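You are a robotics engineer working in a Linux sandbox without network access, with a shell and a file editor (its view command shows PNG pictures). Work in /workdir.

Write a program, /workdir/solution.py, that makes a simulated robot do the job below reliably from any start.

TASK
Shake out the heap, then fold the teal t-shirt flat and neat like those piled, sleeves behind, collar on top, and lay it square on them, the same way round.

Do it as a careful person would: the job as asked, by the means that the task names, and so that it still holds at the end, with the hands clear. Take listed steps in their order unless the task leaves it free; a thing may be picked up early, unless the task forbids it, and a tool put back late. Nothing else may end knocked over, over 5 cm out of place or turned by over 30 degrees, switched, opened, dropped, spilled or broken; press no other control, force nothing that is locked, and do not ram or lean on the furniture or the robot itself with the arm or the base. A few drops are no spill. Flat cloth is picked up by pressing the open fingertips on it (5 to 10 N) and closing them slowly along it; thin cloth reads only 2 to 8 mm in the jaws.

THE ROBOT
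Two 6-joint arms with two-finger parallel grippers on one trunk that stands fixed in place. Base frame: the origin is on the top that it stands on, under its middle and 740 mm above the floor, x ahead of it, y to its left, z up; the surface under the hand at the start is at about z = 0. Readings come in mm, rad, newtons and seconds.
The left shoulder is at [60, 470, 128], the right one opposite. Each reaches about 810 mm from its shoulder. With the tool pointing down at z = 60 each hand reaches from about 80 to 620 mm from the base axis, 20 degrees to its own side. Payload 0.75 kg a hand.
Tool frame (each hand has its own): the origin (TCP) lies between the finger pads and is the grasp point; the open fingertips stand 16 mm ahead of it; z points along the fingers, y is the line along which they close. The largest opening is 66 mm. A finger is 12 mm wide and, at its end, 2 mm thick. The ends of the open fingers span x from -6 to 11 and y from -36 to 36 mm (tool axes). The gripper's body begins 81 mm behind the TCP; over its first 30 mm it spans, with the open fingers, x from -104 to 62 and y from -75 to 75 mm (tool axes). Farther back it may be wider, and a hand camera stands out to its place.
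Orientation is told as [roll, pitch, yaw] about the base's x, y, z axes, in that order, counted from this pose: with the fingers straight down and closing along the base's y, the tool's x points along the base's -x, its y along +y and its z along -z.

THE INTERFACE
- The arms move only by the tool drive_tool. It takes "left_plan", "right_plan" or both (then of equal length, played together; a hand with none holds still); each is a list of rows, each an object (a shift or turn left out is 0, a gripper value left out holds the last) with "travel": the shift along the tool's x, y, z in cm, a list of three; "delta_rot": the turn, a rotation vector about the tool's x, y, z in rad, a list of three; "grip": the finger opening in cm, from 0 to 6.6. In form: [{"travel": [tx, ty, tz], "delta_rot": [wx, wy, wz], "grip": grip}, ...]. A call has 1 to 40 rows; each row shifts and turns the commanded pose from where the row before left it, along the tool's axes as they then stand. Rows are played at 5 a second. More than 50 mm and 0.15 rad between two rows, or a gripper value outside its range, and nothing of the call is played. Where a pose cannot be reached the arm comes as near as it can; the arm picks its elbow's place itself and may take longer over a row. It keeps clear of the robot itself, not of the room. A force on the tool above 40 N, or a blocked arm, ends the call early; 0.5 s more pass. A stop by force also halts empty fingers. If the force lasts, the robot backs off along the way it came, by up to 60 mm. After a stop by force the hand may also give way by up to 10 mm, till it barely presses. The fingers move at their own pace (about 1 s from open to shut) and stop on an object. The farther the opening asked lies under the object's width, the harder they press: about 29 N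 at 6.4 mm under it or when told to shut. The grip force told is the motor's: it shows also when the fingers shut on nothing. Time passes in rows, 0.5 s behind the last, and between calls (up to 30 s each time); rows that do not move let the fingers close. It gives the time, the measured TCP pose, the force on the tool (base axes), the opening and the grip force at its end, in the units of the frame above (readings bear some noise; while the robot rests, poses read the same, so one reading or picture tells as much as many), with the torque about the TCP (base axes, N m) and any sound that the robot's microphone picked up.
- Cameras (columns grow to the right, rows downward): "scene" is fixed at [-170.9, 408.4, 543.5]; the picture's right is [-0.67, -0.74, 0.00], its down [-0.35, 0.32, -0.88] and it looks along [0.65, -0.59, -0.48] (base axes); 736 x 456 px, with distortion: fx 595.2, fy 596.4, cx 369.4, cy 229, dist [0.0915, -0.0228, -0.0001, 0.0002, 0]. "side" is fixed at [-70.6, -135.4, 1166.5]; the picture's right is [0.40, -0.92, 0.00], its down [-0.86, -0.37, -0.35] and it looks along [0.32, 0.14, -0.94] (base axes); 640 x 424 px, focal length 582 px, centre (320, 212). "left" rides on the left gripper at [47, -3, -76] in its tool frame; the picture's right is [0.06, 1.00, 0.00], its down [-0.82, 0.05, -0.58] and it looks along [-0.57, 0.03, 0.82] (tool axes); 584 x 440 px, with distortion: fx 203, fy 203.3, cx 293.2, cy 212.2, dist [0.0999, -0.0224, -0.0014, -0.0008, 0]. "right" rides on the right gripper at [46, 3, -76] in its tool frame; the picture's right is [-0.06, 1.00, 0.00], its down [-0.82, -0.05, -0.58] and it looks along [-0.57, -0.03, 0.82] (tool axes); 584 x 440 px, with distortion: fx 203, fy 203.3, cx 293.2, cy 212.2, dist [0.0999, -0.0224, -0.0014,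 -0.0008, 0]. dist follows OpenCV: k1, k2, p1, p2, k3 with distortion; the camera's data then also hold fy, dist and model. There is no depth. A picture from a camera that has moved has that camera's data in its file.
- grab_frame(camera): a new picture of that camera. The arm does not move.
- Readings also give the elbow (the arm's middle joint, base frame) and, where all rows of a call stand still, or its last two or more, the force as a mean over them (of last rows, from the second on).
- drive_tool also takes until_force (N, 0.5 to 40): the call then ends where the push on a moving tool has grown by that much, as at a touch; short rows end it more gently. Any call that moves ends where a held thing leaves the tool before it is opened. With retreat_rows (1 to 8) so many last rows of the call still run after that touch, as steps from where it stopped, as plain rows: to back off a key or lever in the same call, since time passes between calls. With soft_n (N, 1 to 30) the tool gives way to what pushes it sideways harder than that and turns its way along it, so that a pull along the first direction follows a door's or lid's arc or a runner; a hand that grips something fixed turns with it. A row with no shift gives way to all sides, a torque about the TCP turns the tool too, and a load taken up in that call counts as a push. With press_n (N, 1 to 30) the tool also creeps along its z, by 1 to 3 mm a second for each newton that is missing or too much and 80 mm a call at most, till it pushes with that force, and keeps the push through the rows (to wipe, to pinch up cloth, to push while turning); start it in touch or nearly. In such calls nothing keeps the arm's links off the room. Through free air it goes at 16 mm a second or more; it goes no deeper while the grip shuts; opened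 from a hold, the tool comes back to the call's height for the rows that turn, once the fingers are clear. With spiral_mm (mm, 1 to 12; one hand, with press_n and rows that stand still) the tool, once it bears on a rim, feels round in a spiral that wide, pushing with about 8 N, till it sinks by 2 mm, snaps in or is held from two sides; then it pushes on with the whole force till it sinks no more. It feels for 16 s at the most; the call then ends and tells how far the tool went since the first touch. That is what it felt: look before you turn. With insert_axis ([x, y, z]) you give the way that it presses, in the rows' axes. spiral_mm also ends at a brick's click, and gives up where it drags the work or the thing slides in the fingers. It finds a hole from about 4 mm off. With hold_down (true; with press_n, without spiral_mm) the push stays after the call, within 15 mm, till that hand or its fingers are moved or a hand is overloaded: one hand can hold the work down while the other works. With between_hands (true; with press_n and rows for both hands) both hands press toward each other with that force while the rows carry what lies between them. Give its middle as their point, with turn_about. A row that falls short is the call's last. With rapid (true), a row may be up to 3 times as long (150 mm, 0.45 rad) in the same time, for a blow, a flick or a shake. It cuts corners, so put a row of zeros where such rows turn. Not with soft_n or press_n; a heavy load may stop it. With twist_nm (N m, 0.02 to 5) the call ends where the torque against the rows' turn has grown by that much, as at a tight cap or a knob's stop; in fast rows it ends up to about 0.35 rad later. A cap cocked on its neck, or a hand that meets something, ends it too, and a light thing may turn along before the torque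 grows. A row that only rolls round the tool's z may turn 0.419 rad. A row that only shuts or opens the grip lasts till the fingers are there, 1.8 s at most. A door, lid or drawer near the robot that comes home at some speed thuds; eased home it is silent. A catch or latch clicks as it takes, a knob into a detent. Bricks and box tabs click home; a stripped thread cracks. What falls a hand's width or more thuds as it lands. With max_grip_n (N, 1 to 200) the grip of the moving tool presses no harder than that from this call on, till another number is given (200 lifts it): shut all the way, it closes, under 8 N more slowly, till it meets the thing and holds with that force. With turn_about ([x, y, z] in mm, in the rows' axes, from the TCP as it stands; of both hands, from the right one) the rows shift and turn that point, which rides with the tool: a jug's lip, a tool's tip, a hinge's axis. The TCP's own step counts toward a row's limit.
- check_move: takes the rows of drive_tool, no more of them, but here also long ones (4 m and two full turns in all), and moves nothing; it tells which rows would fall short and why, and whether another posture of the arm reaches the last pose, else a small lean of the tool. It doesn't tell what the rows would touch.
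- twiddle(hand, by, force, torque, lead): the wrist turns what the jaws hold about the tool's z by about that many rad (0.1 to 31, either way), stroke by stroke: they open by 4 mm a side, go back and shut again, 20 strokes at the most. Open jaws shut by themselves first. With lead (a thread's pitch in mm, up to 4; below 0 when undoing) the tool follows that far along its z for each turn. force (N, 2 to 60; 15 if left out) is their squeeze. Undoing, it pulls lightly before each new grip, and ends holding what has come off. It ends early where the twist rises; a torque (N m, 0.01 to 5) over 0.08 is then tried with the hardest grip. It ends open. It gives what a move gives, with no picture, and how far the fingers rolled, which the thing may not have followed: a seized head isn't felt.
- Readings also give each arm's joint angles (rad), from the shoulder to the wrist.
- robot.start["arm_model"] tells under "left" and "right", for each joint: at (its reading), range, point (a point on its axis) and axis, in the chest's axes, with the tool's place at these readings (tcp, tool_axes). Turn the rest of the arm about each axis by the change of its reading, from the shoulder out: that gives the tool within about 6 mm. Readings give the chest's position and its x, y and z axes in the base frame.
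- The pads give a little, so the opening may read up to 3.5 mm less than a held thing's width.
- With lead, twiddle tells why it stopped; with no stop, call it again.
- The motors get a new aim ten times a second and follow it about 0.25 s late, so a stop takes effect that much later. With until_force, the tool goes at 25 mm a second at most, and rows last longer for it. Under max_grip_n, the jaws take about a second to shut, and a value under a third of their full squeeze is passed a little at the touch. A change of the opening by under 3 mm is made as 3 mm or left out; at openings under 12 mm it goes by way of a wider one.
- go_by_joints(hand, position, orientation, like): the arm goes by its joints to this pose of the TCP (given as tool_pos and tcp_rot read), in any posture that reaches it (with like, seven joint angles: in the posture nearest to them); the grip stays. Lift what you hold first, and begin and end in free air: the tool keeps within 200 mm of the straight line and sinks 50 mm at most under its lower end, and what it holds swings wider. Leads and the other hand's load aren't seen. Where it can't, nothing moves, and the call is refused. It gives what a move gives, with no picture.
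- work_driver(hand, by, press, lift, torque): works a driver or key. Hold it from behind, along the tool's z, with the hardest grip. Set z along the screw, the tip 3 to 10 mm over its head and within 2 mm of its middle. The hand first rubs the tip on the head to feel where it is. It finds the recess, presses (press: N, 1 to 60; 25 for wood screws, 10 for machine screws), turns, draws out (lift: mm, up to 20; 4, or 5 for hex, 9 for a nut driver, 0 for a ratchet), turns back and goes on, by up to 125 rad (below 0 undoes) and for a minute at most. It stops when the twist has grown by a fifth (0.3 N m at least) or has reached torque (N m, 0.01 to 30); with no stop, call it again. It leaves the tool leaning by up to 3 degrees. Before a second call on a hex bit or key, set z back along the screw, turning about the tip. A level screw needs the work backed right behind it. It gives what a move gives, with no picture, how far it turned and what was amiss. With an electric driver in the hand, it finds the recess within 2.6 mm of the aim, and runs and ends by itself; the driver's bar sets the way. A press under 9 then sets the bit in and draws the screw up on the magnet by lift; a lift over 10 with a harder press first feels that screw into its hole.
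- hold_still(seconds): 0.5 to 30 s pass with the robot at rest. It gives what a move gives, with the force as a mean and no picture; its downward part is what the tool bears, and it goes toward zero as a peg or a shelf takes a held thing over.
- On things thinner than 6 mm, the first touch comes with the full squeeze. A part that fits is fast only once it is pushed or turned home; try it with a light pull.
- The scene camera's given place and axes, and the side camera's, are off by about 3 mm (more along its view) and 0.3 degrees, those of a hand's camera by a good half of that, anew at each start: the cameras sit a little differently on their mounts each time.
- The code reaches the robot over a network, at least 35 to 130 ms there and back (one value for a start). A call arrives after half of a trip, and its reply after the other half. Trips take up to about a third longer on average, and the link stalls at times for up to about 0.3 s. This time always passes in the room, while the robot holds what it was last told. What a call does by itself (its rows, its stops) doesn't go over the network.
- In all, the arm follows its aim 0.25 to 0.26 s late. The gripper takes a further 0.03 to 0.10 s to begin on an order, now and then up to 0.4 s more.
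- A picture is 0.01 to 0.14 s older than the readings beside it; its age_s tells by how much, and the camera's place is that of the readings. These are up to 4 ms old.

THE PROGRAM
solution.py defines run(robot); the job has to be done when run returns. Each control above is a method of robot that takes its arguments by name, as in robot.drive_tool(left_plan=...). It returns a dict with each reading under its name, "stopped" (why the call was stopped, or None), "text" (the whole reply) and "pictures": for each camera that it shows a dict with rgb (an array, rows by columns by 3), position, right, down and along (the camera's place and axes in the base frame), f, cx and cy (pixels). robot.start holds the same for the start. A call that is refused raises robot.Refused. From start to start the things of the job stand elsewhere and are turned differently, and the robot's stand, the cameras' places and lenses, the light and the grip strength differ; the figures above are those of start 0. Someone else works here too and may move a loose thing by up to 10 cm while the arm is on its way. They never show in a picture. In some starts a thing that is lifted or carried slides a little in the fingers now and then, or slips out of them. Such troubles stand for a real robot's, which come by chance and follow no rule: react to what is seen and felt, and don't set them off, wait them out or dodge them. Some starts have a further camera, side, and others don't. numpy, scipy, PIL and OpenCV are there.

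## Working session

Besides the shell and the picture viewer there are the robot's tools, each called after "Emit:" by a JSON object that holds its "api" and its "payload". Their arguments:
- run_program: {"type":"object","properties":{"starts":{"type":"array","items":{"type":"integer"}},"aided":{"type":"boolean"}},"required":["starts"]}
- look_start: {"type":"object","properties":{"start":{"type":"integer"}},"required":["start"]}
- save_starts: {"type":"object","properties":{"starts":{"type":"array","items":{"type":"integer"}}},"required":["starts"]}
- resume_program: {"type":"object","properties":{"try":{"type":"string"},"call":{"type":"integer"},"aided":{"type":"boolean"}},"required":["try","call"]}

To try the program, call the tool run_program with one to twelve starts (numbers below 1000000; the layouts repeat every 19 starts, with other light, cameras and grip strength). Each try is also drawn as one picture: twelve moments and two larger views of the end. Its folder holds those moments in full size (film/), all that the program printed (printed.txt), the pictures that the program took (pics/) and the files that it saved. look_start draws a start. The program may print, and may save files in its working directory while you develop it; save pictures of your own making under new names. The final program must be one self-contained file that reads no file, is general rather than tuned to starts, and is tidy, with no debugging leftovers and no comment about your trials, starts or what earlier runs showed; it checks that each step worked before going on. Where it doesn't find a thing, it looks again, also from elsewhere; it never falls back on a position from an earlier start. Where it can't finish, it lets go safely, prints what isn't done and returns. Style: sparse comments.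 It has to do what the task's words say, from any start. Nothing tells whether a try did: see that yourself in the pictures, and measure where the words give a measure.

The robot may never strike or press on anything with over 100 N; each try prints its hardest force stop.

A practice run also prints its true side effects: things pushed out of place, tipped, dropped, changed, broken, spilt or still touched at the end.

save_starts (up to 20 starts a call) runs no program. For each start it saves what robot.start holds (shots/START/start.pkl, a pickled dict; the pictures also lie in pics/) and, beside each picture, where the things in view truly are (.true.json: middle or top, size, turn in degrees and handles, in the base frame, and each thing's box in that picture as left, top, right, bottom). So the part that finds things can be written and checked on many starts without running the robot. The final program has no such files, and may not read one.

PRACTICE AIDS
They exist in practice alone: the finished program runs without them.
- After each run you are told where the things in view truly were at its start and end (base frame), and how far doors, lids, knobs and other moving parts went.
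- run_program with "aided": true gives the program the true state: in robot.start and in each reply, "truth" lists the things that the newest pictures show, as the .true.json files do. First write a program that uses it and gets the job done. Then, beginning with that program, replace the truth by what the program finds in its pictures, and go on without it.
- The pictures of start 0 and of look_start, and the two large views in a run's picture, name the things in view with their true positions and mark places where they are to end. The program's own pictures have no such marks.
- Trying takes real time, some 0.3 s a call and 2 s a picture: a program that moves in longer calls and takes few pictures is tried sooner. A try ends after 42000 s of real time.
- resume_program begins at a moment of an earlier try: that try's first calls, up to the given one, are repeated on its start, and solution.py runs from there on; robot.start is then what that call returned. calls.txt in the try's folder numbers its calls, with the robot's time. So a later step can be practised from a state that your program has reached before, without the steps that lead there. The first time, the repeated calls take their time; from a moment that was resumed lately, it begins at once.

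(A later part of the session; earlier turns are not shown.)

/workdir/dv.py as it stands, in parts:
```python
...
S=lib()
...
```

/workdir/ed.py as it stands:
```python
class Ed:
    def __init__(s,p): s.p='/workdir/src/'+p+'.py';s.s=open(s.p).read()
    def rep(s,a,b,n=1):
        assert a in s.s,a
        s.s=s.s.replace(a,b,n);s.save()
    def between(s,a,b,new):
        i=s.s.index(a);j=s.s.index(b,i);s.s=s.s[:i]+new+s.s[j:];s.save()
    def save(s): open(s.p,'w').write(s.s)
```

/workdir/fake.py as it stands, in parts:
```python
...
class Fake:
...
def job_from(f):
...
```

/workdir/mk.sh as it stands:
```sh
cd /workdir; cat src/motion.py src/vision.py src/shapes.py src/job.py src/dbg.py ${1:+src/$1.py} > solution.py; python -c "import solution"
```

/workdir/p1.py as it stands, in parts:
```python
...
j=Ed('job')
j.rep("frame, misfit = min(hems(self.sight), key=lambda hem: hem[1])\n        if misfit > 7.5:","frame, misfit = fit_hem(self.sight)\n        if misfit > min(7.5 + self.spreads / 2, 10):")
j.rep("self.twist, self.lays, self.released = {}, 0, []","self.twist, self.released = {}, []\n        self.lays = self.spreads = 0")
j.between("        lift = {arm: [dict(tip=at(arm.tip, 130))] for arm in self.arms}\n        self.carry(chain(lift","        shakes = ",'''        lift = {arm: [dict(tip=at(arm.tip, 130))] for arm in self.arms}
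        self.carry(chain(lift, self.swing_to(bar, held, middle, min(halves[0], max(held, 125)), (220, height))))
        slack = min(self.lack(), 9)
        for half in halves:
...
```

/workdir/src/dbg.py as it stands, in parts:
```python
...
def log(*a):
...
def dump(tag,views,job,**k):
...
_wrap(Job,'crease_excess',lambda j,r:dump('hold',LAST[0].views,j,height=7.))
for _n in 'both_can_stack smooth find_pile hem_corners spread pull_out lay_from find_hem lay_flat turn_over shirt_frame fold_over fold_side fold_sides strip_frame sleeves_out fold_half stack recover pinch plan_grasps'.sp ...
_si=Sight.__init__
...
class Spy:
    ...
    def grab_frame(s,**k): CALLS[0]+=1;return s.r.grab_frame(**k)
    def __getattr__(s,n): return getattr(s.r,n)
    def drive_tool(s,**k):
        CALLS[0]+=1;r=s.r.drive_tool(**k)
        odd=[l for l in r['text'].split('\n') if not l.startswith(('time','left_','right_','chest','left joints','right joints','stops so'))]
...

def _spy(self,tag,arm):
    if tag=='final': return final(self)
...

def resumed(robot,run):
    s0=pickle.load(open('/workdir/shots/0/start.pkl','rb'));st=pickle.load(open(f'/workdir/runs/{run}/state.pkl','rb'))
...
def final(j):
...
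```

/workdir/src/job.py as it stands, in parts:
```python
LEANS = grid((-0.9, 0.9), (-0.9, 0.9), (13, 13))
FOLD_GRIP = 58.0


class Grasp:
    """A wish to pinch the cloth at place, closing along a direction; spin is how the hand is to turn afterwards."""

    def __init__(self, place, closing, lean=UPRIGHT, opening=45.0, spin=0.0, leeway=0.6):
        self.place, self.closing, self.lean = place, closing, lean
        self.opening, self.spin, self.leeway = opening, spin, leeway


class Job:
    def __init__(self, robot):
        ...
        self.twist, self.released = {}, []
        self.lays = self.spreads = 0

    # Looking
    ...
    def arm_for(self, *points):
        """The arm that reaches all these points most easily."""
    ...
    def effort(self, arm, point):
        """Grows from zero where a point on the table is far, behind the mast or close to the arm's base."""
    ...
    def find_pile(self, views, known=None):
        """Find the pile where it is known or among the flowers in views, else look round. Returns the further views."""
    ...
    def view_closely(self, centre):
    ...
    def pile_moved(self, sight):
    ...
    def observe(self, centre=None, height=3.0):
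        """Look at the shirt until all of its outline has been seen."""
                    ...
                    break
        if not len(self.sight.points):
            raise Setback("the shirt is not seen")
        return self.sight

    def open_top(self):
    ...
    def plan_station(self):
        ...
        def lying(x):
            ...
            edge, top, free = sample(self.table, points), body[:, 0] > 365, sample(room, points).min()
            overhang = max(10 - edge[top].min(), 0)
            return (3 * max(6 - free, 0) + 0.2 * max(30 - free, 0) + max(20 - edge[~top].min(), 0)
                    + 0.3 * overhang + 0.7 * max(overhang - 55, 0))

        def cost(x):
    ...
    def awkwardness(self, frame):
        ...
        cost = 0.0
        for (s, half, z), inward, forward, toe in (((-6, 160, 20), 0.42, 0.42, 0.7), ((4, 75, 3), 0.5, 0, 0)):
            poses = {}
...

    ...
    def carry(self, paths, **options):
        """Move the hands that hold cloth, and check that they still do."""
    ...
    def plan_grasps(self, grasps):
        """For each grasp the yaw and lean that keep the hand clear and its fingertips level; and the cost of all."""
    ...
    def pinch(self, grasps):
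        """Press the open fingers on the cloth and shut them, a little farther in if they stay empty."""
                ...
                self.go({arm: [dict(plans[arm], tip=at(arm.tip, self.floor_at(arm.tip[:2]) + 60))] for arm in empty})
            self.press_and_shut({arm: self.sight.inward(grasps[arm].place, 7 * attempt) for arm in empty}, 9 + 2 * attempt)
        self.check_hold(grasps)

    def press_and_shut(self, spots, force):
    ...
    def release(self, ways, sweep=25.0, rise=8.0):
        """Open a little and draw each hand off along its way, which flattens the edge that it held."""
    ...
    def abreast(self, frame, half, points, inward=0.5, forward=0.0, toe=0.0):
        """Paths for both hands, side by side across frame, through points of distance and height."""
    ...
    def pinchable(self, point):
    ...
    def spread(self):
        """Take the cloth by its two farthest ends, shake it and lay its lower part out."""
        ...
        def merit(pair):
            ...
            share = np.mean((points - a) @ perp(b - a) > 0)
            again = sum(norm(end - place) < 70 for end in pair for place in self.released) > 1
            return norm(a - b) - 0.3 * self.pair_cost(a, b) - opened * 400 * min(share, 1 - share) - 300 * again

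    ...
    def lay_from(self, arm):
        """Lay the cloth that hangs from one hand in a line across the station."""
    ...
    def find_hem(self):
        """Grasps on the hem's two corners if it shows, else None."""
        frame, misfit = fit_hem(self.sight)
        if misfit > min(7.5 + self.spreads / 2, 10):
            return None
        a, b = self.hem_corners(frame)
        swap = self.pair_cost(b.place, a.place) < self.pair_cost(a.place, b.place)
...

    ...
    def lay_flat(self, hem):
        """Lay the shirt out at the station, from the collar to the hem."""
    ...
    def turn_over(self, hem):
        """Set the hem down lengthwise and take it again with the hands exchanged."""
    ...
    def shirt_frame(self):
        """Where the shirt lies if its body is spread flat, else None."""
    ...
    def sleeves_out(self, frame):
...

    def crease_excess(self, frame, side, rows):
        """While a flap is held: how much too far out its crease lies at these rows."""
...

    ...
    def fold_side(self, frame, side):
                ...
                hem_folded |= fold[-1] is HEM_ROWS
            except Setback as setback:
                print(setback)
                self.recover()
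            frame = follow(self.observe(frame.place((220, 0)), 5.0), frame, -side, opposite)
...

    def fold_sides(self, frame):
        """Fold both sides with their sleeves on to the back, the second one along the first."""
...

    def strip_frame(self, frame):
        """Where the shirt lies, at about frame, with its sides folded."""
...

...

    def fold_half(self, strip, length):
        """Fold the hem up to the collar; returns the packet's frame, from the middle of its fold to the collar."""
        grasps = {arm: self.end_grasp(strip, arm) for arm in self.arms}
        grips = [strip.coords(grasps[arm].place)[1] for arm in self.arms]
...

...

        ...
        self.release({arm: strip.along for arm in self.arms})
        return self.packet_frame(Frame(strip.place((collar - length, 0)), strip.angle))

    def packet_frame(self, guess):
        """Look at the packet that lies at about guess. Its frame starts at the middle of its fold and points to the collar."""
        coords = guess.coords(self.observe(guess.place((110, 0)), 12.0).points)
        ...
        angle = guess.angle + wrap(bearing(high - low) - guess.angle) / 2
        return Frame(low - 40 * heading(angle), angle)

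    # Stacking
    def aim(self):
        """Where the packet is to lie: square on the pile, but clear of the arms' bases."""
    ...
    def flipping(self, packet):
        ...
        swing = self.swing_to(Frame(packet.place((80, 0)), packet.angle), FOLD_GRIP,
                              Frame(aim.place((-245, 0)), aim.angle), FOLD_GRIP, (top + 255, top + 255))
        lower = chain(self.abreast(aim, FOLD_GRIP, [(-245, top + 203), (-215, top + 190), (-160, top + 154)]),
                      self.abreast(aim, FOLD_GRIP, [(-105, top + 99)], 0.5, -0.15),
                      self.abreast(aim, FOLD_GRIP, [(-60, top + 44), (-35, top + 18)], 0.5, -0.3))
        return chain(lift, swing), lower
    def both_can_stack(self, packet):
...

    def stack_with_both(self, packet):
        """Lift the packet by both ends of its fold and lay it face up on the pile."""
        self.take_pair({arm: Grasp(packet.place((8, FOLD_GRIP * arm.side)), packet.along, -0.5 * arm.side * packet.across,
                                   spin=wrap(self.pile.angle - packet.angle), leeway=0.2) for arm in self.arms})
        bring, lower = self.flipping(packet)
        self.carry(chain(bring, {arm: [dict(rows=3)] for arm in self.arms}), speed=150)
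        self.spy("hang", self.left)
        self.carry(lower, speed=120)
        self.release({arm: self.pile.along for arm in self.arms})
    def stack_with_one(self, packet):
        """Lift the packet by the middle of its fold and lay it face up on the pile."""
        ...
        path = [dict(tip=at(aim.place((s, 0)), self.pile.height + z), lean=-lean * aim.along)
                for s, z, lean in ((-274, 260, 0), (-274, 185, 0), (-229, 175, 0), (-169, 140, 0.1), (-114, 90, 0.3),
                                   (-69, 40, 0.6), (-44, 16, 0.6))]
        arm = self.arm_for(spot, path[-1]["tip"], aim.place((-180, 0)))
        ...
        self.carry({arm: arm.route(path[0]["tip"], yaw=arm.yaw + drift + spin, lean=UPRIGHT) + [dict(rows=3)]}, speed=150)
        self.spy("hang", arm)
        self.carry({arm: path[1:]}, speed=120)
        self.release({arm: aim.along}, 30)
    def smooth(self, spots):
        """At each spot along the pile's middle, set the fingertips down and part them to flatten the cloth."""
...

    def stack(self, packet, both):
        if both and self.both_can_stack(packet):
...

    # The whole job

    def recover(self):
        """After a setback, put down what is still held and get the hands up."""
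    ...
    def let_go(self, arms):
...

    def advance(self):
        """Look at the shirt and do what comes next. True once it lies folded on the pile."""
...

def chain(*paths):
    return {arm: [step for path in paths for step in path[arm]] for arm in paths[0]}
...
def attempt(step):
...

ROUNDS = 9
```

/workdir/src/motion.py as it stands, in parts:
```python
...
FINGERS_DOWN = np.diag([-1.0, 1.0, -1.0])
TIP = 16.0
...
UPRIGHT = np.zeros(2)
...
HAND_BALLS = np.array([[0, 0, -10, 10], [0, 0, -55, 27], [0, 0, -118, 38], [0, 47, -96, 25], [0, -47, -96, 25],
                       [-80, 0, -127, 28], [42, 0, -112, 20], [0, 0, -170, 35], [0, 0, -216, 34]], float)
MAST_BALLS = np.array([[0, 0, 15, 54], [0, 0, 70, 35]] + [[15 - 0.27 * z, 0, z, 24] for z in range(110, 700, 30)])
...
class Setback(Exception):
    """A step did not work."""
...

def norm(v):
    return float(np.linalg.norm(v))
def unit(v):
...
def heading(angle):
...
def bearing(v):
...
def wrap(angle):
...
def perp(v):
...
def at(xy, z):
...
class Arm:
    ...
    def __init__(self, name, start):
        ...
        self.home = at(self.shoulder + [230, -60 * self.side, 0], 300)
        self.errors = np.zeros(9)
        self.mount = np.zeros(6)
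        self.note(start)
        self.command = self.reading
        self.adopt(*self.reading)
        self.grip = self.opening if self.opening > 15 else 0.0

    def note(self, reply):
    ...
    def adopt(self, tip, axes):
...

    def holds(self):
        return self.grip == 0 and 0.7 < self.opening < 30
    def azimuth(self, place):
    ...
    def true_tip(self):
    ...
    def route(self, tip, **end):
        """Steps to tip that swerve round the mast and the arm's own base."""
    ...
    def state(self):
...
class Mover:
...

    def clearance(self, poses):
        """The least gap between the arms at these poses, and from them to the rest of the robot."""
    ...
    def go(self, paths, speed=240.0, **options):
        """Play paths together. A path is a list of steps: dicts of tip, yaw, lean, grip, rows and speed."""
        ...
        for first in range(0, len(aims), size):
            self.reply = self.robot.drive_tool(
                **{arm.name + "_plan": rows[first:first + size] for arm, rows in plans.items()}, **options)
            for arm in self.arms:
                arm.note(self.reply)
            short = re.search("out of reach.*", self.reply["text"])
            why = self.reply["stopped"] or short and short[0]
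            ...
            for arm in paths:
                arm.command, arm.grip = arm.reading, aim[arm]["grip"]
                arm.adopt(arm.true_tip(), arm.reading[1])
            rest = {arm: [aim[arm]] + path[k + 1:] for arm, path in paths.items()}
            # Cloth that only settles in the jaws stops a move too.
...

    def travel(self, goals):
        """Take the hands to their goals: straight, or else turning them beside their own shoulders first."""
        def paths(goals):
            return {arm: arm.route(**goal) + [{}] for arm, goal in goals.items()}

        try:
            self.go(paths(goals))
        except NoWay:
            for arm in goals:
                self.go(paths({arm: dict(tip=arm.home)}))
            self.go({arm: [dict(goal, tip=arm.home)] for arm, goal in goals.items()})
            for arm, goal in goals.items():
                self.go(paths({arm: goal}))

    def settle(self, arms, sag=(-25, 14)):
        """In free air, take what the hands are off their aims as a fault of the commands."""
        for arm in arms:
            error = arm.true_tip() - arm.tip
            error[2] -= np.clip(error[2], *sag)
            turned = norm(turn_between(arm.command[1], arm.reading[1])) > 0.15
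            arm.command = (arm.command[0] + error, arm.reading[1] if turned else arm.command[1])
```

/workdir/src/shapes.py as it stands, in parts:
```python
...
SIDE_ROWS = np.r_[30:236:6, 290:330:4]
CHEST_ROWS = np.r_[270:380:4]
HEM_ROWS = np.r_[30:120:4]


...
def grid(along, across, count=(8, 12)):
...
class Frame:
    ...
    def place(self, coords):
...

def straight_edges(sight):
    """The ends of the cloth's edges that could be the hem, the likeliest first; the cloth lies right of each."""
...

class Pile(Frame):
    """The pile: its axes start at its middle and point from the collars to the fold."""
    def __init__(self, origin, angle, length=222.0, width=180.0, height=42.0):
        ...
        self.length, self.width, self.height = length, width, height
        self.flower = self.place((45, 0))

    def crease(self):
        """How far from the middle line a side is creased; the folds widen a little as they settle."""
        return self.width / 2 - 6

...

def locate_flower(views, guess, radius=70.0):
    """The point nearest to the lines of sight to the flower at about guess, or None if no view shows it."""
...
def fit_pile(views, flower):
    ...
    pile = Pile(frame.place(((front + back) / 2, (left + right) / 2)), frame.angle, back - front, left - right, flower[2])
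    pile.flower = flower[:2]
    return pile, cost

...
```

```bash
cd /workdir; python - <<'E'
from ed import Ed
m=Ed('motion')
m.rep('[42, 0, -112, 20]','[44, 0, -106, 22]')
m.rep('''def norm(v):''','''class Spoilt(Setback):
    """The folds are not neat, and the shirt has to be spread anew."""


def norm(v):''')
m.rep('''        self.errors = np.zeros(9)
''','''        self.posture = list(start[name + "_joint angles"])
        self.errors = np.zeros(9)
''')
m.rep('''            self.reply = self.robot.drive_tool(
                **{arm.name + "_plan": rows[first:first + size] for arm, rows in plans.items()}, **options)
            for arm in self.arms:
                arm.note(self.reply)
''','''            self.call(self.robot.drive_tool, **options,
                      **{arm.name + "_plan": rows[first:first + size] for arm, rows in plans.items()})
''')
m.rep('''                arm.command, arm.grip = arm.reading, aim[arm]["grip"]
                arm.adopt(arm.true_tip(), arm.reading[1])
''','''                arm.stop()
                arm.grip = aim[arm]["grip"]
''')
m.rep('''    def holds(self):''','''    def stop(self):
        """Aim at where the hand stands."""
        self.command = self.reading
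        self.adopt(self.true_tip(), self.reading[1])

    def holds(self):''')
m.rep('''        self.command = self.reading
        self.adopt(*self.reading)
''','''        self.stop()
''')
m.rep('''    def clearance(self, poses):''','''    def call(self, control, **arguments):
        try:
            self.reply = control(**arguments)
        except self.robot.Refused as refusal:
            for arm in self.arms:
                arm.stop()
            raise Setback(refusal) from None
        for arm in self.arms:
            arm.note(self.reply)

    def clearance(self, poses):''')
m.between('''    def travel(self, goals):''','''    def settle(''','''    def travel(self, goals):
        """Take empty hands to their goals: straight, or else turning them beside their own shoulders first."""
        def paths(goals):
            return {arm: arm.route(**goal) + [{}] for arm, goal in goals.items()}

        try:
            self.go(paths(goals))
        except Setback:
            for arm in goals:
                try:
                    self.go(paths({arm: dict(tip=arm.home)}))
                except Setback:
                    self.untangle(arm)
            self.go({arm: [dict(goal, tip=arm.home)] for arm, goal in goals.items()})
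            for arm, goal in goals.items():
                self.go(paths({arm: goal}))

    def untangle(self, arm):
        """Bring a raised arm home by its joints, into its usual posture."""
        self.call(self.robot.go_by_joints, hand=arm.name, position=(arm.home + [0, 0, TIP]).tolist(),
                  orientation=[0.0, 0.0, 0.0], like=arm.posture)
        arm.stop()
        arm.command = arm.home, FINGERS_DOWN

''')

s=Ed('shapes')
s.between('def straight_edges','class Pile','''def straight_edge(sight):
    """The frame of the straight edge between two corners that is most like the hem, and how unlike it is."""
    contours = cv2.findContours(sight.cloth.astype(np.uint8), cv2.RETR_EXTERNAL, cv2.CHAIN_APPROX_NONE)[0]
    rim = places(max(contours, key=len)[::-1, 0])
    behind, ahead = (np.arctan2(*(np.roll(rim, shift, 0) - rim).T[::-1]) for shift in (22, -22))
    angles = (ahead - behind) % (2 * np.pi)
    corners = np.flatnonzero((angles < 2.2) & (angles == ndimage.minimum_filter1d(angles, 21, mode="wrap")))
    found = [(None, np.inf)]
    for i in corners:
        for j in corners:
            width = norm(rim[j] - rim[i])
            if 250 < width < 345:
                frame = Frame((rim[i] + rim[j]) / 2, bearing(perp(rim[i] - rim[j])))
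                between = frame.coords(rim[np.arange(i, j + len(rim) * (j < i)) % len(rim)])
                bare = sample(sight.depth, frame.place(grid((25, 90), (-100, 100)))) < 0
                found.append((frame, abs(width - 305) / 4 + abs(between[:, 0]).mean()
                              + 6 * abs(angles[[i, j]] - 1.5).sum() + 30 * bare.mean()))
    return min(found, key=lambda edge: edge[1])


''')
s.rep('''        self.flower = self.place((45, 0))
''','''        self.flower, self.flower_area = self.place((45, 0)), 0.0
''')
s.rep("return self.width / 2 - 6","return self.width / 2 - 8")
s.rep('''def locate_flower(''','''def flower_area(views, flower):
    """How much of the flower print at that point shows; pleats make it less."""
    plans = (view.plan(flower[2], 2.5) for view in views)
    areas = [area(prints(plan, is_teal(plan)) & near(flower, 70)) for plan in plans]
    return np.median([size for size in areas if size > 0.7 * max(areas)] or 0.0)


def locate_flower(''')
s.rep("    pile.flower = flower[:2]\n","    pile.flower, pile.flower_area = flower[:2], flower_area(views, flower)\n")

j=Ed('job')
j.rep('''    def __init__(self, place, closing, lean=UPRIGHT, opening=45.0, spin=0.0, leeway=0.6):
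        self.place, self.closing, self.lean = place, closing, lean
        self.opening, self.spin, self.leeway = opening, spin, leeway
''','''    def __init__(self, place, closing, lean=UPRIGHT, opening=45.0, spin=0.0, leeway=0.6, force=9.0):
        self.place, self.closing, self.lean = place, closing, lean
        self.opening, self.spin, self.leeway, self.force = opening, spin, leeway, force
''')
j.rep("        self.lays = self.spreads = 0\n","        self.lays = self.spreads = self.refolds = self.stackings = 0\n")
j.rep('''        if not len(self.sight.points):
            raise Setback("the shirt is not seen")
        return self.sight
''','''        if not len(self.sight.points):
            raise Unseen("the shirt is not seen on the table")
        return self.sight
''')
m.rep('''def norm(v):''','''class Unseen(Spoilt):
    """The shirt does not show on the table."""


def norm(v):''')
j.rep('''            overhang = max(10 - edge[top].min(), 0)
            return (3 * max(6 - free, 0) + 0.2 * max(30 - free, 0) + max(20 - edge[~top].min(), 0)
                    + 0.3 * overhang + 0.7 * max(overhang - 55, 0))
''','''            overhang, mast = max(10 - edge[top].min(), 0), np.linalg.norm(points, axis=1).min()
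            return (3 * max(6 - free, 0) + 0.2 * max(30 - free, 0) + max(20 - edge[~top].min(), 0)
                    + 0.3 * overhang + 0.7 * max(overhang - 55, 0) + 4 * max(62 - mast, 0))
''')
j.rep("((4, 75, 3), 0.5, 0, 0)","((4, 66, 3), 0.5, 0, 0)")
j.rep('''            self.press_and_shut({arm: self.sight.inward(grasps[arm].place, 7 * attempt) for arm in empty}, 9 + 2 * attempt)
''','''            self.press_and_shut({arm: self.sight.inward(grasps[arm].place, 7 * attempt) for arm in empty},
                                grasps[empty[0]].force + 2 * attempt)
''')
j.rep("norm(end - place) < 70 for","norm(end - place) < 110 for")
j.rep('''        if misfit > min(7.5 + self.spreads / 2, 10):
            return None
''','''        if misfit > 7.5:
            frame, misfit = straight_edge(self.sight)
            if misfit > 32 or area(self.sight.cloth) < 52000 or not self.spreads or self.lays > 1:
                return None
''')
j.between('''    def crease_excess(''','''    def fold_sides(''','''    def crease_excess(self, frame, side):
        """While a sleeve is held over: how much too far out its crease lies, or zero once the whole shirt slides."""
        sight = Sight(self.eyes.glance(self.arms), 7.0, self.pile, 2.5)
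        slide = median_seen(edges(sight, frame, -side, CHEST_ROWS) - edges(self.sight, frame, -side, CHEST_ROWS), 0.0)
        if slide > 14:
            return 0.0
        return median_seen(edges(sight, frame, side, CHEST_ROWS) + max(slide, -15) - self.pile.crease(), 0.0)

    def carry_over(self, frame, side, start, end, height):
        """Pinch the cloth's edge at start and take it in an arc to that height over end. Returns the arm."""
        arc = min(85, 0.45 * (start[1] - end[1]))
        start, end = frame.place(np.multiply([start, end], (1, side)))
        arm, way = self.arm_for(start, end), unit(end - start)
        self.pinch({arm: Grasp(start, way, spin=wrap(arm.azimuth(start) - arm.azimuth(end)), leeway=1.2)})
        self.carry({arm: [dict(tip=at(start + (end - start) * (1 - np.cos(np.pi * t)) / 2,
                                      4 + (height - 4) * t + arc * abs(np.sin(np.pi * t))**0.8), lean=-0.5 * t * way)
                          for t in np.arange(1, 7) / 6]}, speed=160)
        return arm

    def fold_edge(self, frame, side, start, along):
        """Fold the edge at start over the crease, to that distance from the hem."""
        end = np.array([along, min(self.pile.width - start[1], start[1] - 50)])
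        self.release({self.carry_over(frame, side, start, end, 17): -side * frame.across})

    def fold_hem(self, frame, side):
        coords = frame.coords(self.sight.points) * (1, side)
        out = coords[(coords[:, 1] > self.pile.width / 2 + 20) & (coords[:, 0] < 70)]
        if len(out) > 15:
            self.fold_edge(frame, side, extreme(out, (-1, 1)) + (6, -6), 12)

    def fold_sleeve(self, frame, side):
        """Lay the sleeve over on the back, and draw it on until the crease is in place."""
        start = np.array([312, borders(frame.coords(self.sight.points) * (1, side), 300, 324)[1] - 8])
        if start[1] < self.pile.width / 2 + 25:
            return
        while start[1] > 150 and not self.pinchable(frame.place(start * (1, side))):
            start[1] -= 4
        end, inward = np.array([315, self.pile.width + 20 - start[1]]), -side * frame.across
        arm, room = self.carry_over(frame, side, start, end, 42), min(end[1] + self.pile.crease() - 20, 70)
        while (pull := min(1.8 * self.crease_excess(frame, side), 30, room)) > 5:
            self.carry({arm: [dict(tip=arm.tip + at(pull * inward, 0)), {}]}, speed=80)
            room -= pull
        self.carry({arm: [dict(tip=at(arm.tip[:2] + 6 * inward, 18 if side > 0 else 26))]}, speed=80)
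        self.release({arm: inward})

    def tuck(self, frame, side):
        """Fold in what still sticks out on that side. True if there was anything."""
        coords = frame.coords(self.sight.points) * (1, side)
        out = coords[(coords[:, 1] > self.pile.width / 2 + 22) & (sample(self.table, self.sight.points) > 15)]
        if len(out) > 15:
            start = extreme(out, (0, 1)) - (0, 6)
            self.fold_edge(frame, side, start, max(start[0], 12))
        return len(out) > 15

    def fold_side(self, frame, side):
        """Fold a side on to the back: first by its hem, then by its sleeve, then by whatever still sticks out."""
        opposite = edges(self.sight, frame, -side, SIDE_ROWS)

        def look():
            nonlocal frame
            frame = follow(self.observe(frame.place((220, 0)), 5.0), frame, -side, opposite)

        for fold in (self.fold_hem, self.fold_sleeve, self.tuck, self.tuck):
            if self.insist(lambda: fold(frame, side), look) is False:
                break
            self.insist(look)
        return frame

''')
j.between('''    def strip_frame(''','''    def fold_half(''','''    def limit(self, tolerance):
        """A tolerance in mm, which grows with each fold that had to be begun anew."""
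        return tolerance + 4 * self.refolds

    def strip_frame(self, frame):
        """Check the shirt that lies at about frame with its sides folded, and return its frame."""
        coords = frame.coords(self.sight.points)
        low, high = (frame.place((s, borders(coords, s - 50, s + 50).mean())) for s in (80, 330))
        strip = Frame(low, bearing(high - low))
        coords = strip.coords(self.sight.points)
        widths = np.array([np.ptp(borders(coords, s - 20, s + 20)) for s in range(90, 300, 40)]) - self.pile.width
        if (np.ptp(coords[:, 0]) < 370 or np.ptp(coords[:, 1]) > self.pile.width + self.limit(35)
                or widths.max() > self.limit(10) or widths.min() < -self.limit(36)):
            raise Spoilt("the sides are not folded evenly")
        return Frame(strip.place((borders(coords[:, ::-1], -70, 70)[0], 0)), strip.angle)

    def end_grasp(self, strip, arm):
        """A grasp on the strip's hem end, moved to its corner where the mast is in the way."""
        coords = strip.coords(self.sight.points)
        edge = borders(coords, 15, 50)[int(arm.side > 0)]
        options = []
        for inset, up, slant, opening in ((24, 4, 0, 45), (18, 6, 0.3, 40), (13, 8, 0.55, 40), (8, 10, 0.8, 40),
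                                          (7, 13, 1.2, 36), (3, 22, 1.2, 32), (3, 32, 1.2, 32)):
            v, closing = edge - inset * arm.side, heading(strip.angle - arm.side * slant)
            spot = strip.place((borders(coords[:, ::-1], v - 9, v + 9)[0] + up, v))
            grasp = Grasp(spot, closing, -0.5 * arm.side * perp(closing), opening, leeway=0.2)
            options.append((max(self.plan_grasps({arm: grasp})[1], 50) + up, grasp))
        return min(options, key=lambda option: option[0])[1]

''')
j.rep('''    def fold_half(self, strip, length):
        """Fold the hem up to the collar; returns the packet's frame, from the middle of its fold to the collar."""
''','''    def fold_half(self, frame, length):
        """Fold the hem up to the collar; returns the frame of the packet that this should give."""
        strip = self.strip_frame(frame)
''')
j.rep("        return self.packet_frame(Frame(strip.place((collar - length, 0)), strip.angle))\n","        return Frame(strip.place((collar - length, 0)), strip.angle)\n")
j.rep('''"""Look at the packet that lies at about guess. Its''','''"""Check the packet that lies at about guess. Its''')
j.rep('''        return Frame(low - 40 * heading(angle), angle)
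''','''        packet = Frame(low - 40 * heading(angle), angle)
        size = np.ptp(packet.coords(self.sight.points), axis=0)
        if (abs(size - (self.pile.length - 3, self.pile.width + 3)).max() > self.limit(19)
                or area(self.sight.cloth) < 0.8 * size.prod() or self.face_up()):
            raise Spoilt("the folded shirt is not square or not of the pile's size")
        return packet
''')
j.rep('''[(-245, top + 203), (-215, top + 190), (-160, top + 154)]),
                      self.abreast(aim, FOLD_GRIP, [(-105, top + 99)], 0.5, -0.15),
                      self.abreast(aim, FOLD_GRIP, [(-60, top + 44), (-35, top + 18)], 0.5, -0.3))''','''[(-239, top + 203), (-209, top + 190), (-152, top + 154)]),
                      self.abreast(aim, FOLD_GRIP, [(-94, top + 99)], 0.5, -0.15),
                      self.abreast(aim, FOLD_GRIP, [(-47, top + 44), (-21, top + 18)], 0.5, -0.3))''')
j.rep("Frame(aim.place((-245, 0)), aim.angle)","Frame(aim.place((-239, 0)), aim.angle)")
j.rep('''Grasp(packet.place((8, FOLD_GRIP * arm.side)), packet.along, -0.5 * arm.side * packet.across,
                                   spin=wrap(self.pile.angle - packet.angle), leeway=0.2) for arm in self.arms})''','''Grasp(packet.place((10, FOLD_GRIP * arm.side)), packet.along, -0.5 * arm.side * packet.across,
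                                   48.0, wrap(self.pile.angle - packet.angle), 0.2, 12.0) for arm in self.arms})''')
j.rep('''        self.spy("hang", self.left)
''','''        self.check_pile(self.arms)
''')
j.rep('''        self.spy("hang", arm)
''','''        self.check_pile([arm])
''')
j.rep('''((-274, 260, 0), (-274, 185, 0), (-229, 175, 0), (-169, 140, 0.1), (-114, 90, 0.3),
                                   (-69, 40, 0.6), (-44, 16, 0.6))]''','''((-266, 260, 0), (-266, 185, 0), (-221, 175, 0), (-161, 140, 0.1), (-106, 90, 0.3),
                                   (-61, 40, 0.6), (-36, 16, 0.6))]''')
j.rep('''    def stack_with_both(self, packet):''','''    def check_pile(self, arms):
        if self.pile_moved(Sight(self.eyes.glance(arms), 4.0)):
            raise Spoilt("the pile has been moved")

    def stack_with_both(self, packet):''')
j.between('''    def stack(self, packet, both):''','''    # The whole job''','''    def stack(self, guess, both):
        packet = self.packet_frame(guess)
        self.find_pile(self.sight.views, self.pile.flower)
        if both and self.both_can_stack(packet):
            self.stack_with_both(packet)
        else:
            self.stack_with_one(packet)
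            attempt(lambda: self.smooth((-20, -65, -80)))
        self.stackings += 1

    def faults(self):
        """Look at the shirt on the pile. Returns whether one lies there, and what is amiss with it."""
        pile = self.pile
        views = self.view_closely(pile.origin) + self.eyes.look(pile.origin, [self.arm_for(pile.origin)], 250.0, 40.0, 0.3)
        flower = locate_flower(views, at(pile.flower, pile.height + 28))
        if flower is None:
            return True, ["its front does not show"]
        if flower[2] < pile.height + 10:
            return False, ["it is not on the pile"]
        sight = Sight(views, pile.height + 2)
        beyond = abs(pile.coords(MAP_XY[sight.cloth & near(pile.origin, 260)])) - (pile.length / 2, pile.width / 2)
        shift = pile.coords(flower[:2]) - pile.coords(pile.flower)
        checks = {"it hangs over the pile's edge": beyond.max(initial=0) > 25,
                  "it lies off the pile's middle": (abs(shift) > (26, 20)).any(),
                  "its front is pleated": flower_area(views, flower) < 0.86 * pile.flower_area}
        return True, [fault for fault, found in checks.items() if found]

    def take_off(self):
        """Take the shirt off the pile by a corner of its fold, and lay it on the table."""
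        corners = self.pile.place([(self.pile.length / 2 - 35, side * 45) for side in (1, -1)])
        arm, spot = min(((arm, spot) for arm in self.arms for spot in corners), key=lambda option: self.effort(*option))
        self.sight = Sight(self.eyes.glance([arm]), self.pile.height)
        self.pinch({arm: Grasp(spot, self.pile.along, leeway=1.5)})
        self.carry({arm: [dict(tip=at(spot, 330))]})
        self.lay_from(arm)

''')
j.between('''    def advance(self):''','''def chain(''','''    def insist(self, step, look=lambda: None):
        """Do a step; after a setback, let go, look again and do it anew."""
        for tries_left in (2, 1, 0):
            try:
                return step()
            except Setback as setback:
                if isinstance(setback, Spoilt) or not tries_left:
                    raise
                print(setback)
                self.recover()
                look()

    def face_up(self):
        return area(self.sight.white & self.sight.cloth) > 1000

    def fold_and_stack(self, frame):
        frame = self.fold_sides(frame)
        both = self.both_can_stack(Frame(frame.place((190, 0)), frame.angle))
        packet = self.insist(lambda: self.fold_half(frame, self.pile.length - 12 * both),
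                             lambda: self.observe(frame.place((220, 0)), 5.0))
        self.insist(lambda: self.stack(packet, both))

    def review(self):
        """True if the shirt is to stay on the pile as it lies; else it is taken off."""
        there, faults = self.insist(self.faults)
        if not there:
            raise Setback("the shirt is not on the pile")
        if faults:
            print("The shirt on the pile is not neat:", "; ".join(faults))
            if self.stackings < STACKINGS:
                self.take_off()
                return False
        return True

    def advance(self):
        """Look at the shirt and do what comes next. True once it is to stay on the pile."""
        try:
            self.observe()
        except Unseen:
            return self.review()
        frame, hem = self.shirt_frame(), self.find_hem()
        if frame and not self.face_up() and (self.sleeves_out(frame) or self.lays > 1 or not hem):
            self.lays = self.spreads = 0
            try:
                self.fold_and_stack(frame)
            except Setback:
                self.refolds += 1
                raise
            return self.review()
        self.lays += 1
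        if hem and self.face_up() and area(self.sight.cloth) > 100000 and self.station.coords(hem[self.left].place)[0] < 120:
            self.lays = 1
            self.turn_over(hem)
        elif hem and self.lays < 5:
            self.lay_flat(hem)
        else:
            self.lays = 0
            self.spread()
            self.spreads += 1
        return False


''')
j.rep('''        except Setback as setback:
            print(setback)
            attempt(job.recover)''','''        except (Setback, ValueError, IndexError) as setback:
            print(setback)
            attempt(job.recover)''')
j.rep('''

ROUNDS = 9
''','')
j.rep("FOLD_GRIP = 58.0\n","FOLD_GRIP = 58.0\nROUNDS = 30\nSTACKINGS = 4\n")
s.rep("HEM_ROWS = np.r_[30:120:4]\n","")
d=Ed('dbg')
d.rep("shirt_frame fold_over fold_side","shirt_frame carry_over fold_hem fold_sleeve tuck packet_frame review faults take_off fold_side")
d.between("def _spy(","def resumed(",'''_ff=Job.faults
def _faults(self):
    n=len(ALLV);r=_ff(self);dump('final',ALLV[n:],self,height=50.);ALLV.clear();return r
Job.faults=_faults
ALLV=[];_lk=Eyes.look
def _look(self,*a,**k):
    r=_lk(self,*a,**k);ALLV.extend(r);return r
Eyes.look=_look
_ei=Eyes.__init__
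def _ei2(self,m):
    _ei(self,m)
    import os
    if os.getcwd().split('start')[-1] in NOSIDE: self.overhead=[];log('NO SIDE CAMERA')
Eyes.__init__=_ei2
NOSIDE=[]
_pr=print
def print(*a,file=None):
    if a and isinstance(a[0],(ValueError,IndexError)): log(traceback.format_exc())
    _pr(*a,file=file)


''')
d.rep("        CALLS[0]+=1;r=s.r.drive_tool(**k)","        CALLS[0]+=1;r=s.r.drive_tool(**k);s.last=r")
d.rep("    def __getattr__(s,n)","    def go_by_joints(s,**k): CALLS[0]+=1;log('  BYJOINTS',k);r=s.r.go_by_joints(**k);log(r['text']);return r\n    def __getattr__(s,n)")
E
./mk.sh; grep -n "joint angles\|joint_angles" -r start0/*.txt 2>/dev/null | head -3; python -c "
import pickle;s=pickle.load(open('shots/0/start.pkl','rb'));print([k for k in s])"; python st.py
```

```text
['stopped', 'text', 'time', 'left_tool_pos', 'left_tcp_rot', 'left_wrist_force', 'left_wrist_torque', 'left_opening', 'left_grasp_force', 'left_joint angles', 'left_elbow', 'right_tool_pos', 'right_tcp_rot', 'right_wrist_force', 'right_wrist_torque', 'right_opening', 'right_grasp_force', 'right_joint angles', 'right_elbow', 'chest position', 'chest axes', 'pictures', 'arm_model']
0 [65.  8.] -13 awk 9 edge 8 pile 14 short [-110, -270] half [604, 472] 0.3s
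1 [ 61. -17.] -28 awk 18 edge -6 pile 15 short [-13, -391] half [690, 363] 0.2s
2 [ 65. -10.] -28 awk 17 edge -29 pile 15 short [-16, -384] half [685, 371] 0.2s
3 [ 92. -24.] -44 awk 89 edge -61 pile 14 short [90, -486] half [774, 280] 0.2s
4 [84. 12.] -5 awk 8 edge 135 pile 138 short [-149, -194] half [570, 538] 0.2s
5 [ 61. -25.] -3 awk 8 edge 8 pile 16 short [-151, -227] half [577, 501] 0.2s
6 [ 40. -52.] -33 awk 55 edge -33 pile 14 short [33, -463] half [735, 290] 0.2s
7 [62. -0.] -7 awk 7 edge 4 pile 14 short [-142, -236] half [578, 499] 0.2s
8 [65. -9.] -28 awk 17 edge -25 pile 16 short [-17, -383] half [684, 372] 0.2s
9 [120. -76.] 4 awk 14 edge 20 pile 38 short [-123, -158] half [612, 549] 0.2s
10 [ 82. -20.] -3 awk 8 edge 37 pile 48 short [-143, -201] half [583, 525] 0.2s
11 [83. -5.] 1 awk 8 edge 35 pile 58 short [-173, -170] half [553, 554] 0.2s
12 [ 60. -25.] -4 awk 8 edge 8 pile 16 short [-150, -228] half [578, 500] 0.2s
13 [ 54. -32.] -37 awk 63 edge -42 pile 15 short [44, -473] half [739, 288] 0.2s
14 [ 83. -35.] 1 awk 8 edge 33 pile 47 short [-154, -187] half [576, 532] 0.2s
15 [ 83. -37.] 1 awk 8 edge 22 pile 146 short [-153, -189] half [577, 531] 0.2s
16 [ 64. -12.] -30 awk 22 edge -31 pile 14 short [-4, -401] half [696, 356] 0.2s
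17 [ 64. -14.] -32 awk 27 edge -36 pile 14 short [8, -417] half [706, 341] 0.2s
18 [ 45. -51.] -28 awk 24 edge -40 pile 14 short [4, -416] half [710, 332] 0.2s
```

```bash
cd /workdir; python - <<'E'
from ed import Ed
j=Ed('job')
j.rep("for spot in [None, (450, 200), (450, -250), (-100, 280), (-100, -280), (350, 520), (350, -520)]:","for spot in [None] + LOOKOUTS:")
j.rep("FOLD_GRIP = 58.0\n","LOOKOUTS = [(450, 200), (450, -250), (-100, 280), (-100, -280), (350, 520), (350, -520)]\nFOLD_GRIP = 58.0\n")
j.rep('''        sight = Sight(views, pile.height + 2)
        beyond = abs(pile.coords(MAP_XY[sight.cloth & near''','''        beyond = abs(pile.coords(MAP_XY[self.sight.cloth & near''')
j.rep('''        flower = locate_flower(views, at(pile.flower, pile.height + 28))
''','''        self.sight = Sight(views, pile.height + 2)
        flower = locate_flower(views, at(pile.flower, pile.height + 28))
''')
j.rep("        self.sight = Sight(self.eyes.glance([arm]), self.pile.height)\n","")
j.rep("widths.max() > self.limit(10)","widths.max() > self.limit(8)")
j.rep('''        if not there:
            raise Setback("the shirt is not on the pile")
''','''        if not there:
            self.sight = Sight([view for spot in LOOKOUTS for view in self.eyes.look(spot, [self.arm_for(spot)])], 4.0, self.pile)
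            return False
''')
d=Ed('dbg');d.rep("NOSIDE=[]","NOSIDE=['86','77']")
E
./mk.sh; cat > fake4.py <<'E'
from fake import *
import re
np.set_printoptions(precision=1,suppress=True)
Fake.Refused=KeyError
for r in [f for a in sys.argv[1:] for f in sorted(glob.glob('runs/'+a))]:
    last=None
    for l in open(r+'/log.txt'):
        if l.startswith('  dump') and ' look ' in l: last=int(l.split()[1])
        if l.startswith(('< fold_half','> fold_sides','< strip_frame')):
            n=[float(x) for x in re.findall(r'-?\d+\.?\d*',l.split('Frame')[1])];p=S.Frame(n[:2],np.radians(n[2]))
            j=job_from(f'{r}/{last:02d}_look.pkl');j.observe=lambda *a:j.sight;j.find_pile=lambda *a:0;j.refolds=1
            for a,(e,m) in zip(j.arms,pickle.load(open(r+'/state.pkl','rb'))['arms']): a.errors=e;a.adopt(a.true_tip(),a.reading[1])
            try:
                if 'fold_half' in l:
                    b=j.both_can_stack(p);j.stack(p,b);print(r,'stack ok',b)
                    j.let_go(j.arms);d=load(sorted(glob.glob(r+'/*final.pkl'))[-1]);j.view_closely=lambda c:d['views'];j.eyes.look=lambda *a:[];j.pile.flower_area=6200
                    print(j.faults());j.take_off()
                elif 'strip' in l: j.fold_half(p,215);print(r,'half ok')
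                else:
                    for side in(1,-1): j.fold_hem(p,side);j.fold_sleeve(p,side)
                    print(r,'sides ok')
            except S.Setback as e: print(r,e,[x.name+':'+str(x.lineno) for x in traceback.extract_tb(e.__traceback__)][0:4])
E
python fake4.py '035_*' 2>&1 | cut -c1-200
```

```text
runs/035_start58 sides ok
runs/035_start58 half ok
runs/035_start58 stack ok True
(True, ["it hangs over the pile's edge"])
runs/035_start59 sides ok
runs/035_start59 half ok
runs/035_start59 stack ok True
(True, [])
runs/035_start60 sides ok
runs/035_start60 half ok
runs/035_start60 stack ok True
(True, ["it hangs over the pile's edge", 'its front is pleated'])
runs/035_start61 sides ok
runs/035_start61 half ok
runs/035_start61 stack ok False
(True, ['its front is pleated'])
runs/035_start62 sides ok
runs/035_start62 half ok
runs/035_start62 stack ok True
(True, ["it hangs over the pile's edge", 'its front is pleated'])
runs/035_start63 sides ok
runs/035_start63 half ok
runs/035_start63 half ok
runs/035_start63 half ok
runs/035_start67 sides ok
runs/035_start67 half ok
runs/035_start69 sides ok
runs/035_start69 half ok
runs/035_start69 stack ok True
(True, [])
runs/035_start70 sides ok
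runs/035_start70 half ok
runs/035_start70 stack ok True
(True, [])
runs/035_start72 sides ok
runs/035_start72 half ok
runs/035_start72 stack ok False
(True, [])
runs/035_start75 sides ok
runs/035_start75 half ok
runs/035_start75 stack ok True
(True, ["it lies off the pile's middle"])
```

```bash
cd /workdir; echo 'STACKINGS=2;ROUNDS=12' >> src/dbg.py; ./mk.sh
```

```text
(no output)
```

Emit:
{"api": "run_program", "payload": {"starts": [77,79,81,82,83,86]}}

```text
start 77: the program ran to its end; ended at 552 s after 342 calls; force stops 0; side effects: none; picture: runs/036_start77/film.png
truly, at the start (base frame, mm): teal t-shirt middle [254.0, -69.0, 32.0], its own corners (two of the hem, then the upper outer ends) [[315.0, -119.0, 1.0], [256.0, -76.0, 1.0], [284.0, 37.0, 1.0], [242.0, -163.0, 1.0]], the middle of its top edge [207.0, 4.0, 5.0], 20% lying open; folded teal t-shirt middle [520.0, 136.0, 31.0], turned 43.0 degrees; folded teal t-shirt middle [521.0, 134.0, 10.0], turned 41.0 degrees
truly, at the end (base frame, mm): teal t-shirt middle [181.0, -154.0, 10.0], its own corners (two of the hem, then the upper outer ends) [[70.0, -66.0, 2.0], [70.0, 9.0, 2.0], [10.0, -174.0, 17.0], [267.0, -161.0, 1.0]], the middle of its top edge [221.0, -309.0, 22.0], 59% lying open
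an arm would touch the robot
an arm would touch the robot
an arm would touch the robot
Not done: the shirt does not lie neatly folded on the pile.

start 79: the program ran to its end; ended at 533 s after 354 calls; force stops 0; side effects: none; picture: runs/036_start79/film.png
truly, at the start (base frame, mm): teal t-shirt middle [241.0, -95.0, 32.0], its own corners (two of the hem, then the upper outer ends) [[298.0, -150.0, 1.0], [243.0, -103.0, 1.0], [279.0, 8.0, 1.0], [222.0, -188.0, 1.0]], the middle of its top edge [200.0, -19.0, 5.0], 21% lying open; folded teal t-shirt middle [423.0, 89.0, 31.0], turned 20.0 degrees; folded teal t-shirt middle [418.0, 81.0, 10.0], turned 18.0 degrees
truly, at the end (base frame, mm): teal t-shirt middle [150.0, -106.0, 16.0], its own corners (two of the hem, then the upper outer ends) [[268.0, -19.0, 11.0], [273.0, 22.0, 2.0], [246.0, -204.0, 5.0], [54.0, -180.0, 8.0]], the middle of its top edge [60.0, -198.0, 12.0], 42% lying open; folded teal t-shirt middle [425.0, 90.0, 31.0], turned 20.0 degrees
the sides are not folded evenly
Not done: the shirt does not lie neatly folded on the pile.

start 81: the program ran to its end; ended at 294 s after 224 calls; force stops 0; side effects: none; picture: runs/036_start81/film.png
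truly, at the start (base frame, mm): teal t-shirt middle [288.0, -16.0, 32.0], its own corners (two of the hem, then the upper outer ends) [[359.0, 21.0, 1.0], [296.0, -16.0, 1.0], [203.0, 54.0, 1.0], [369.0, -64.0, 1.0]], the middle of its top edge [202.0, -29.0, 5.0], 21% lying open; folded teal t-shirt middle [273.0, 273.0, 31.0], turned 104.0 degrees; folded teal t-shirt middle [274.0, 264.0, 10.0], turned 102.0 degrees
truly, at the end (base frame, mm): teal t-shirt middle [299.0, 281.0, 57.0], its own corners (two of the hem, then the upper outer ends) [[227.0, 220.0, 44.0], [202.0, 346.0, 58.0], [319.0, 237.0, 67.0], [284.0, 299.0, 57.0]], the middle of its top edge [179.0, 238.0, 43.0], 27% lying open; folded teal t-shirt middle [273.0, 273.0, 31.0], turned 104.0 degrees; folded teal t-shirt middle [274.0, 264.0, 10.0], turned 102.0 degrees

start 82: the program ran to its end; ended at 701 s after 446 calls; force stops 0; side effects: none; picture: runs/036_start82/film.png
truly, at the start (base frame, mm): teal t-shirt middle [168.0, -85.0, 32.0], its own corners (two of the hem, then the upper outer ends) [[228.0, -137.0, 1.0], [171.0, -93.0, 1.0], [201.0, 20.0, 1.0], [154.0, -179.0, 1.0]], the middle of its top edge [124.0, -11.0, 5.0], 21% lying open; folded teal t-shirt middle [308.0, 139.0, 31.0], turned 28.0 degrees
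truly, at the end (base frame, mm): teal t-shirt middle [157.0, -109.0, 12.0], its own corners (two of the hem, then the upper outer ends) [[221.0, 69.0, 2.0], [234.0, -30.0, 21.0], [-51.0, -233.0, 12.0], [357.0, -88.0, 2.0]], the middle of its top edge [150.0, -231.0, 2.0], 55% lying open; folded teal t-shirt middle [305.0, 143.0, 31.0], turned 32.0 degrees; folded teal t-shirt middle [303.0, 140.0, 10.0], turned 30.0 degrees
out of reach, approached as far as the arm can: row 1 (row 1: the arm would meet the robot's body
out of reach, approached as far as the arm can: row 2 (row 2: the arm would meet the robot's body
The shirt on the pile is not neat: it hangs over the pile's edge
Not done: the shirt does not lie neatly folded on the pile.

start 83: the program ran to its end; ended at 753 s after 548 calls; force stops 0; side effects: none; picture: runs/036_start83/film.png
truly, at the start (base frame, mm): teal t-shirt middle [239.0, -13.0, 32.0], its own corners (two of the hem, then the upper outer ends) [[305.0, -57.0, 1.0], [242.0, -21.0, 1.0], [258.0, 95.0, 1.0], [237.0, -108.0, 1.0]], the middle of its top edge [185.0, 55.0, 5.0], 21% lying open; folded teal t-shirt middle [485.0, 282.0, 31.0], turned 42.0 degrees; folded teal t-shirt middle [486.0, 281.0, 10.0], turned 40.0 degrees
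truly, at the end (base frame, mm): teal t-shirt middle [230.0, 36.0, 26.0], its own corners (two of the hem, then the upper outer ends) [[195.0, 24.0, 1.0], [207.0, -106.0, 1.0], [253.0, 87.0, 32.0], [204.0, 46.0, 4.0]], the middle of its top edge [243.0, 16.0, 1.0], 22% lying open; folded teal t-shirt middle [485.0, 282.0, 31.0], turned 42.0 degrees; folded teal t-shirt middle [486.0, 281.0, 10.0], turned 40.0 degrees
the folded shirt is not square or not of the pile's size
The shirt on the pile is not neat: it hangs over the pile's edge
a hand has no cloth
a hand has no cloth
Not done: the shirt does not lie neatly folded on the pile.

start 86: the program ran to its end; ended at 522 s after 350 calls; force stops 0; side effects: none; picture: runs/036_start86/film.png
truly, at the start (base frame, mm): teal t-shirt middle [248.0, 14.0, 32.0], its own corners (two of the hem, then the upper outer ends) [[325.0, -2.0, 1.0], [253.0, 8.0, 1.0], [225.0, 122.0, 1.0], [282.0, -74.0, 1.0]], the middle of its top edge [172.0, 57.0, 5.0], 20% lying open; folded teal t-shirt middle [359.0, 337.0, 31.0], turned 98.0 degrees; folded teal t-shirt middle [359.0, 329.0, 10.0], turned 95.0 degrees
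truly, at the end (base frame, mm): teal t-shirt middle [313.0, -24.0, 8.0], its own corners (two of the hem, then the upper outer ends) [[90.0, -118.0, 4.0], [104.0, 109.0, 2.0], [365.0, 79.0, 1.0], [427.0, -208.0, 11.0]], the middle of its top edge [505.0, -6.0, 9.0], 81% lying open; folded teal t-shirt middle [359.0, 337.0, 31.0], turned 98.0 degrees; folded teal t-shirt middle [359.0, 329.0, 10.0], turned 95.0 degrees
the cloth is not where it should be
the cloth is not where it should be
the cloth is not where it should be
the shirt has been moved
Not done: the shirt does not lie neatly folded on the pile.
```

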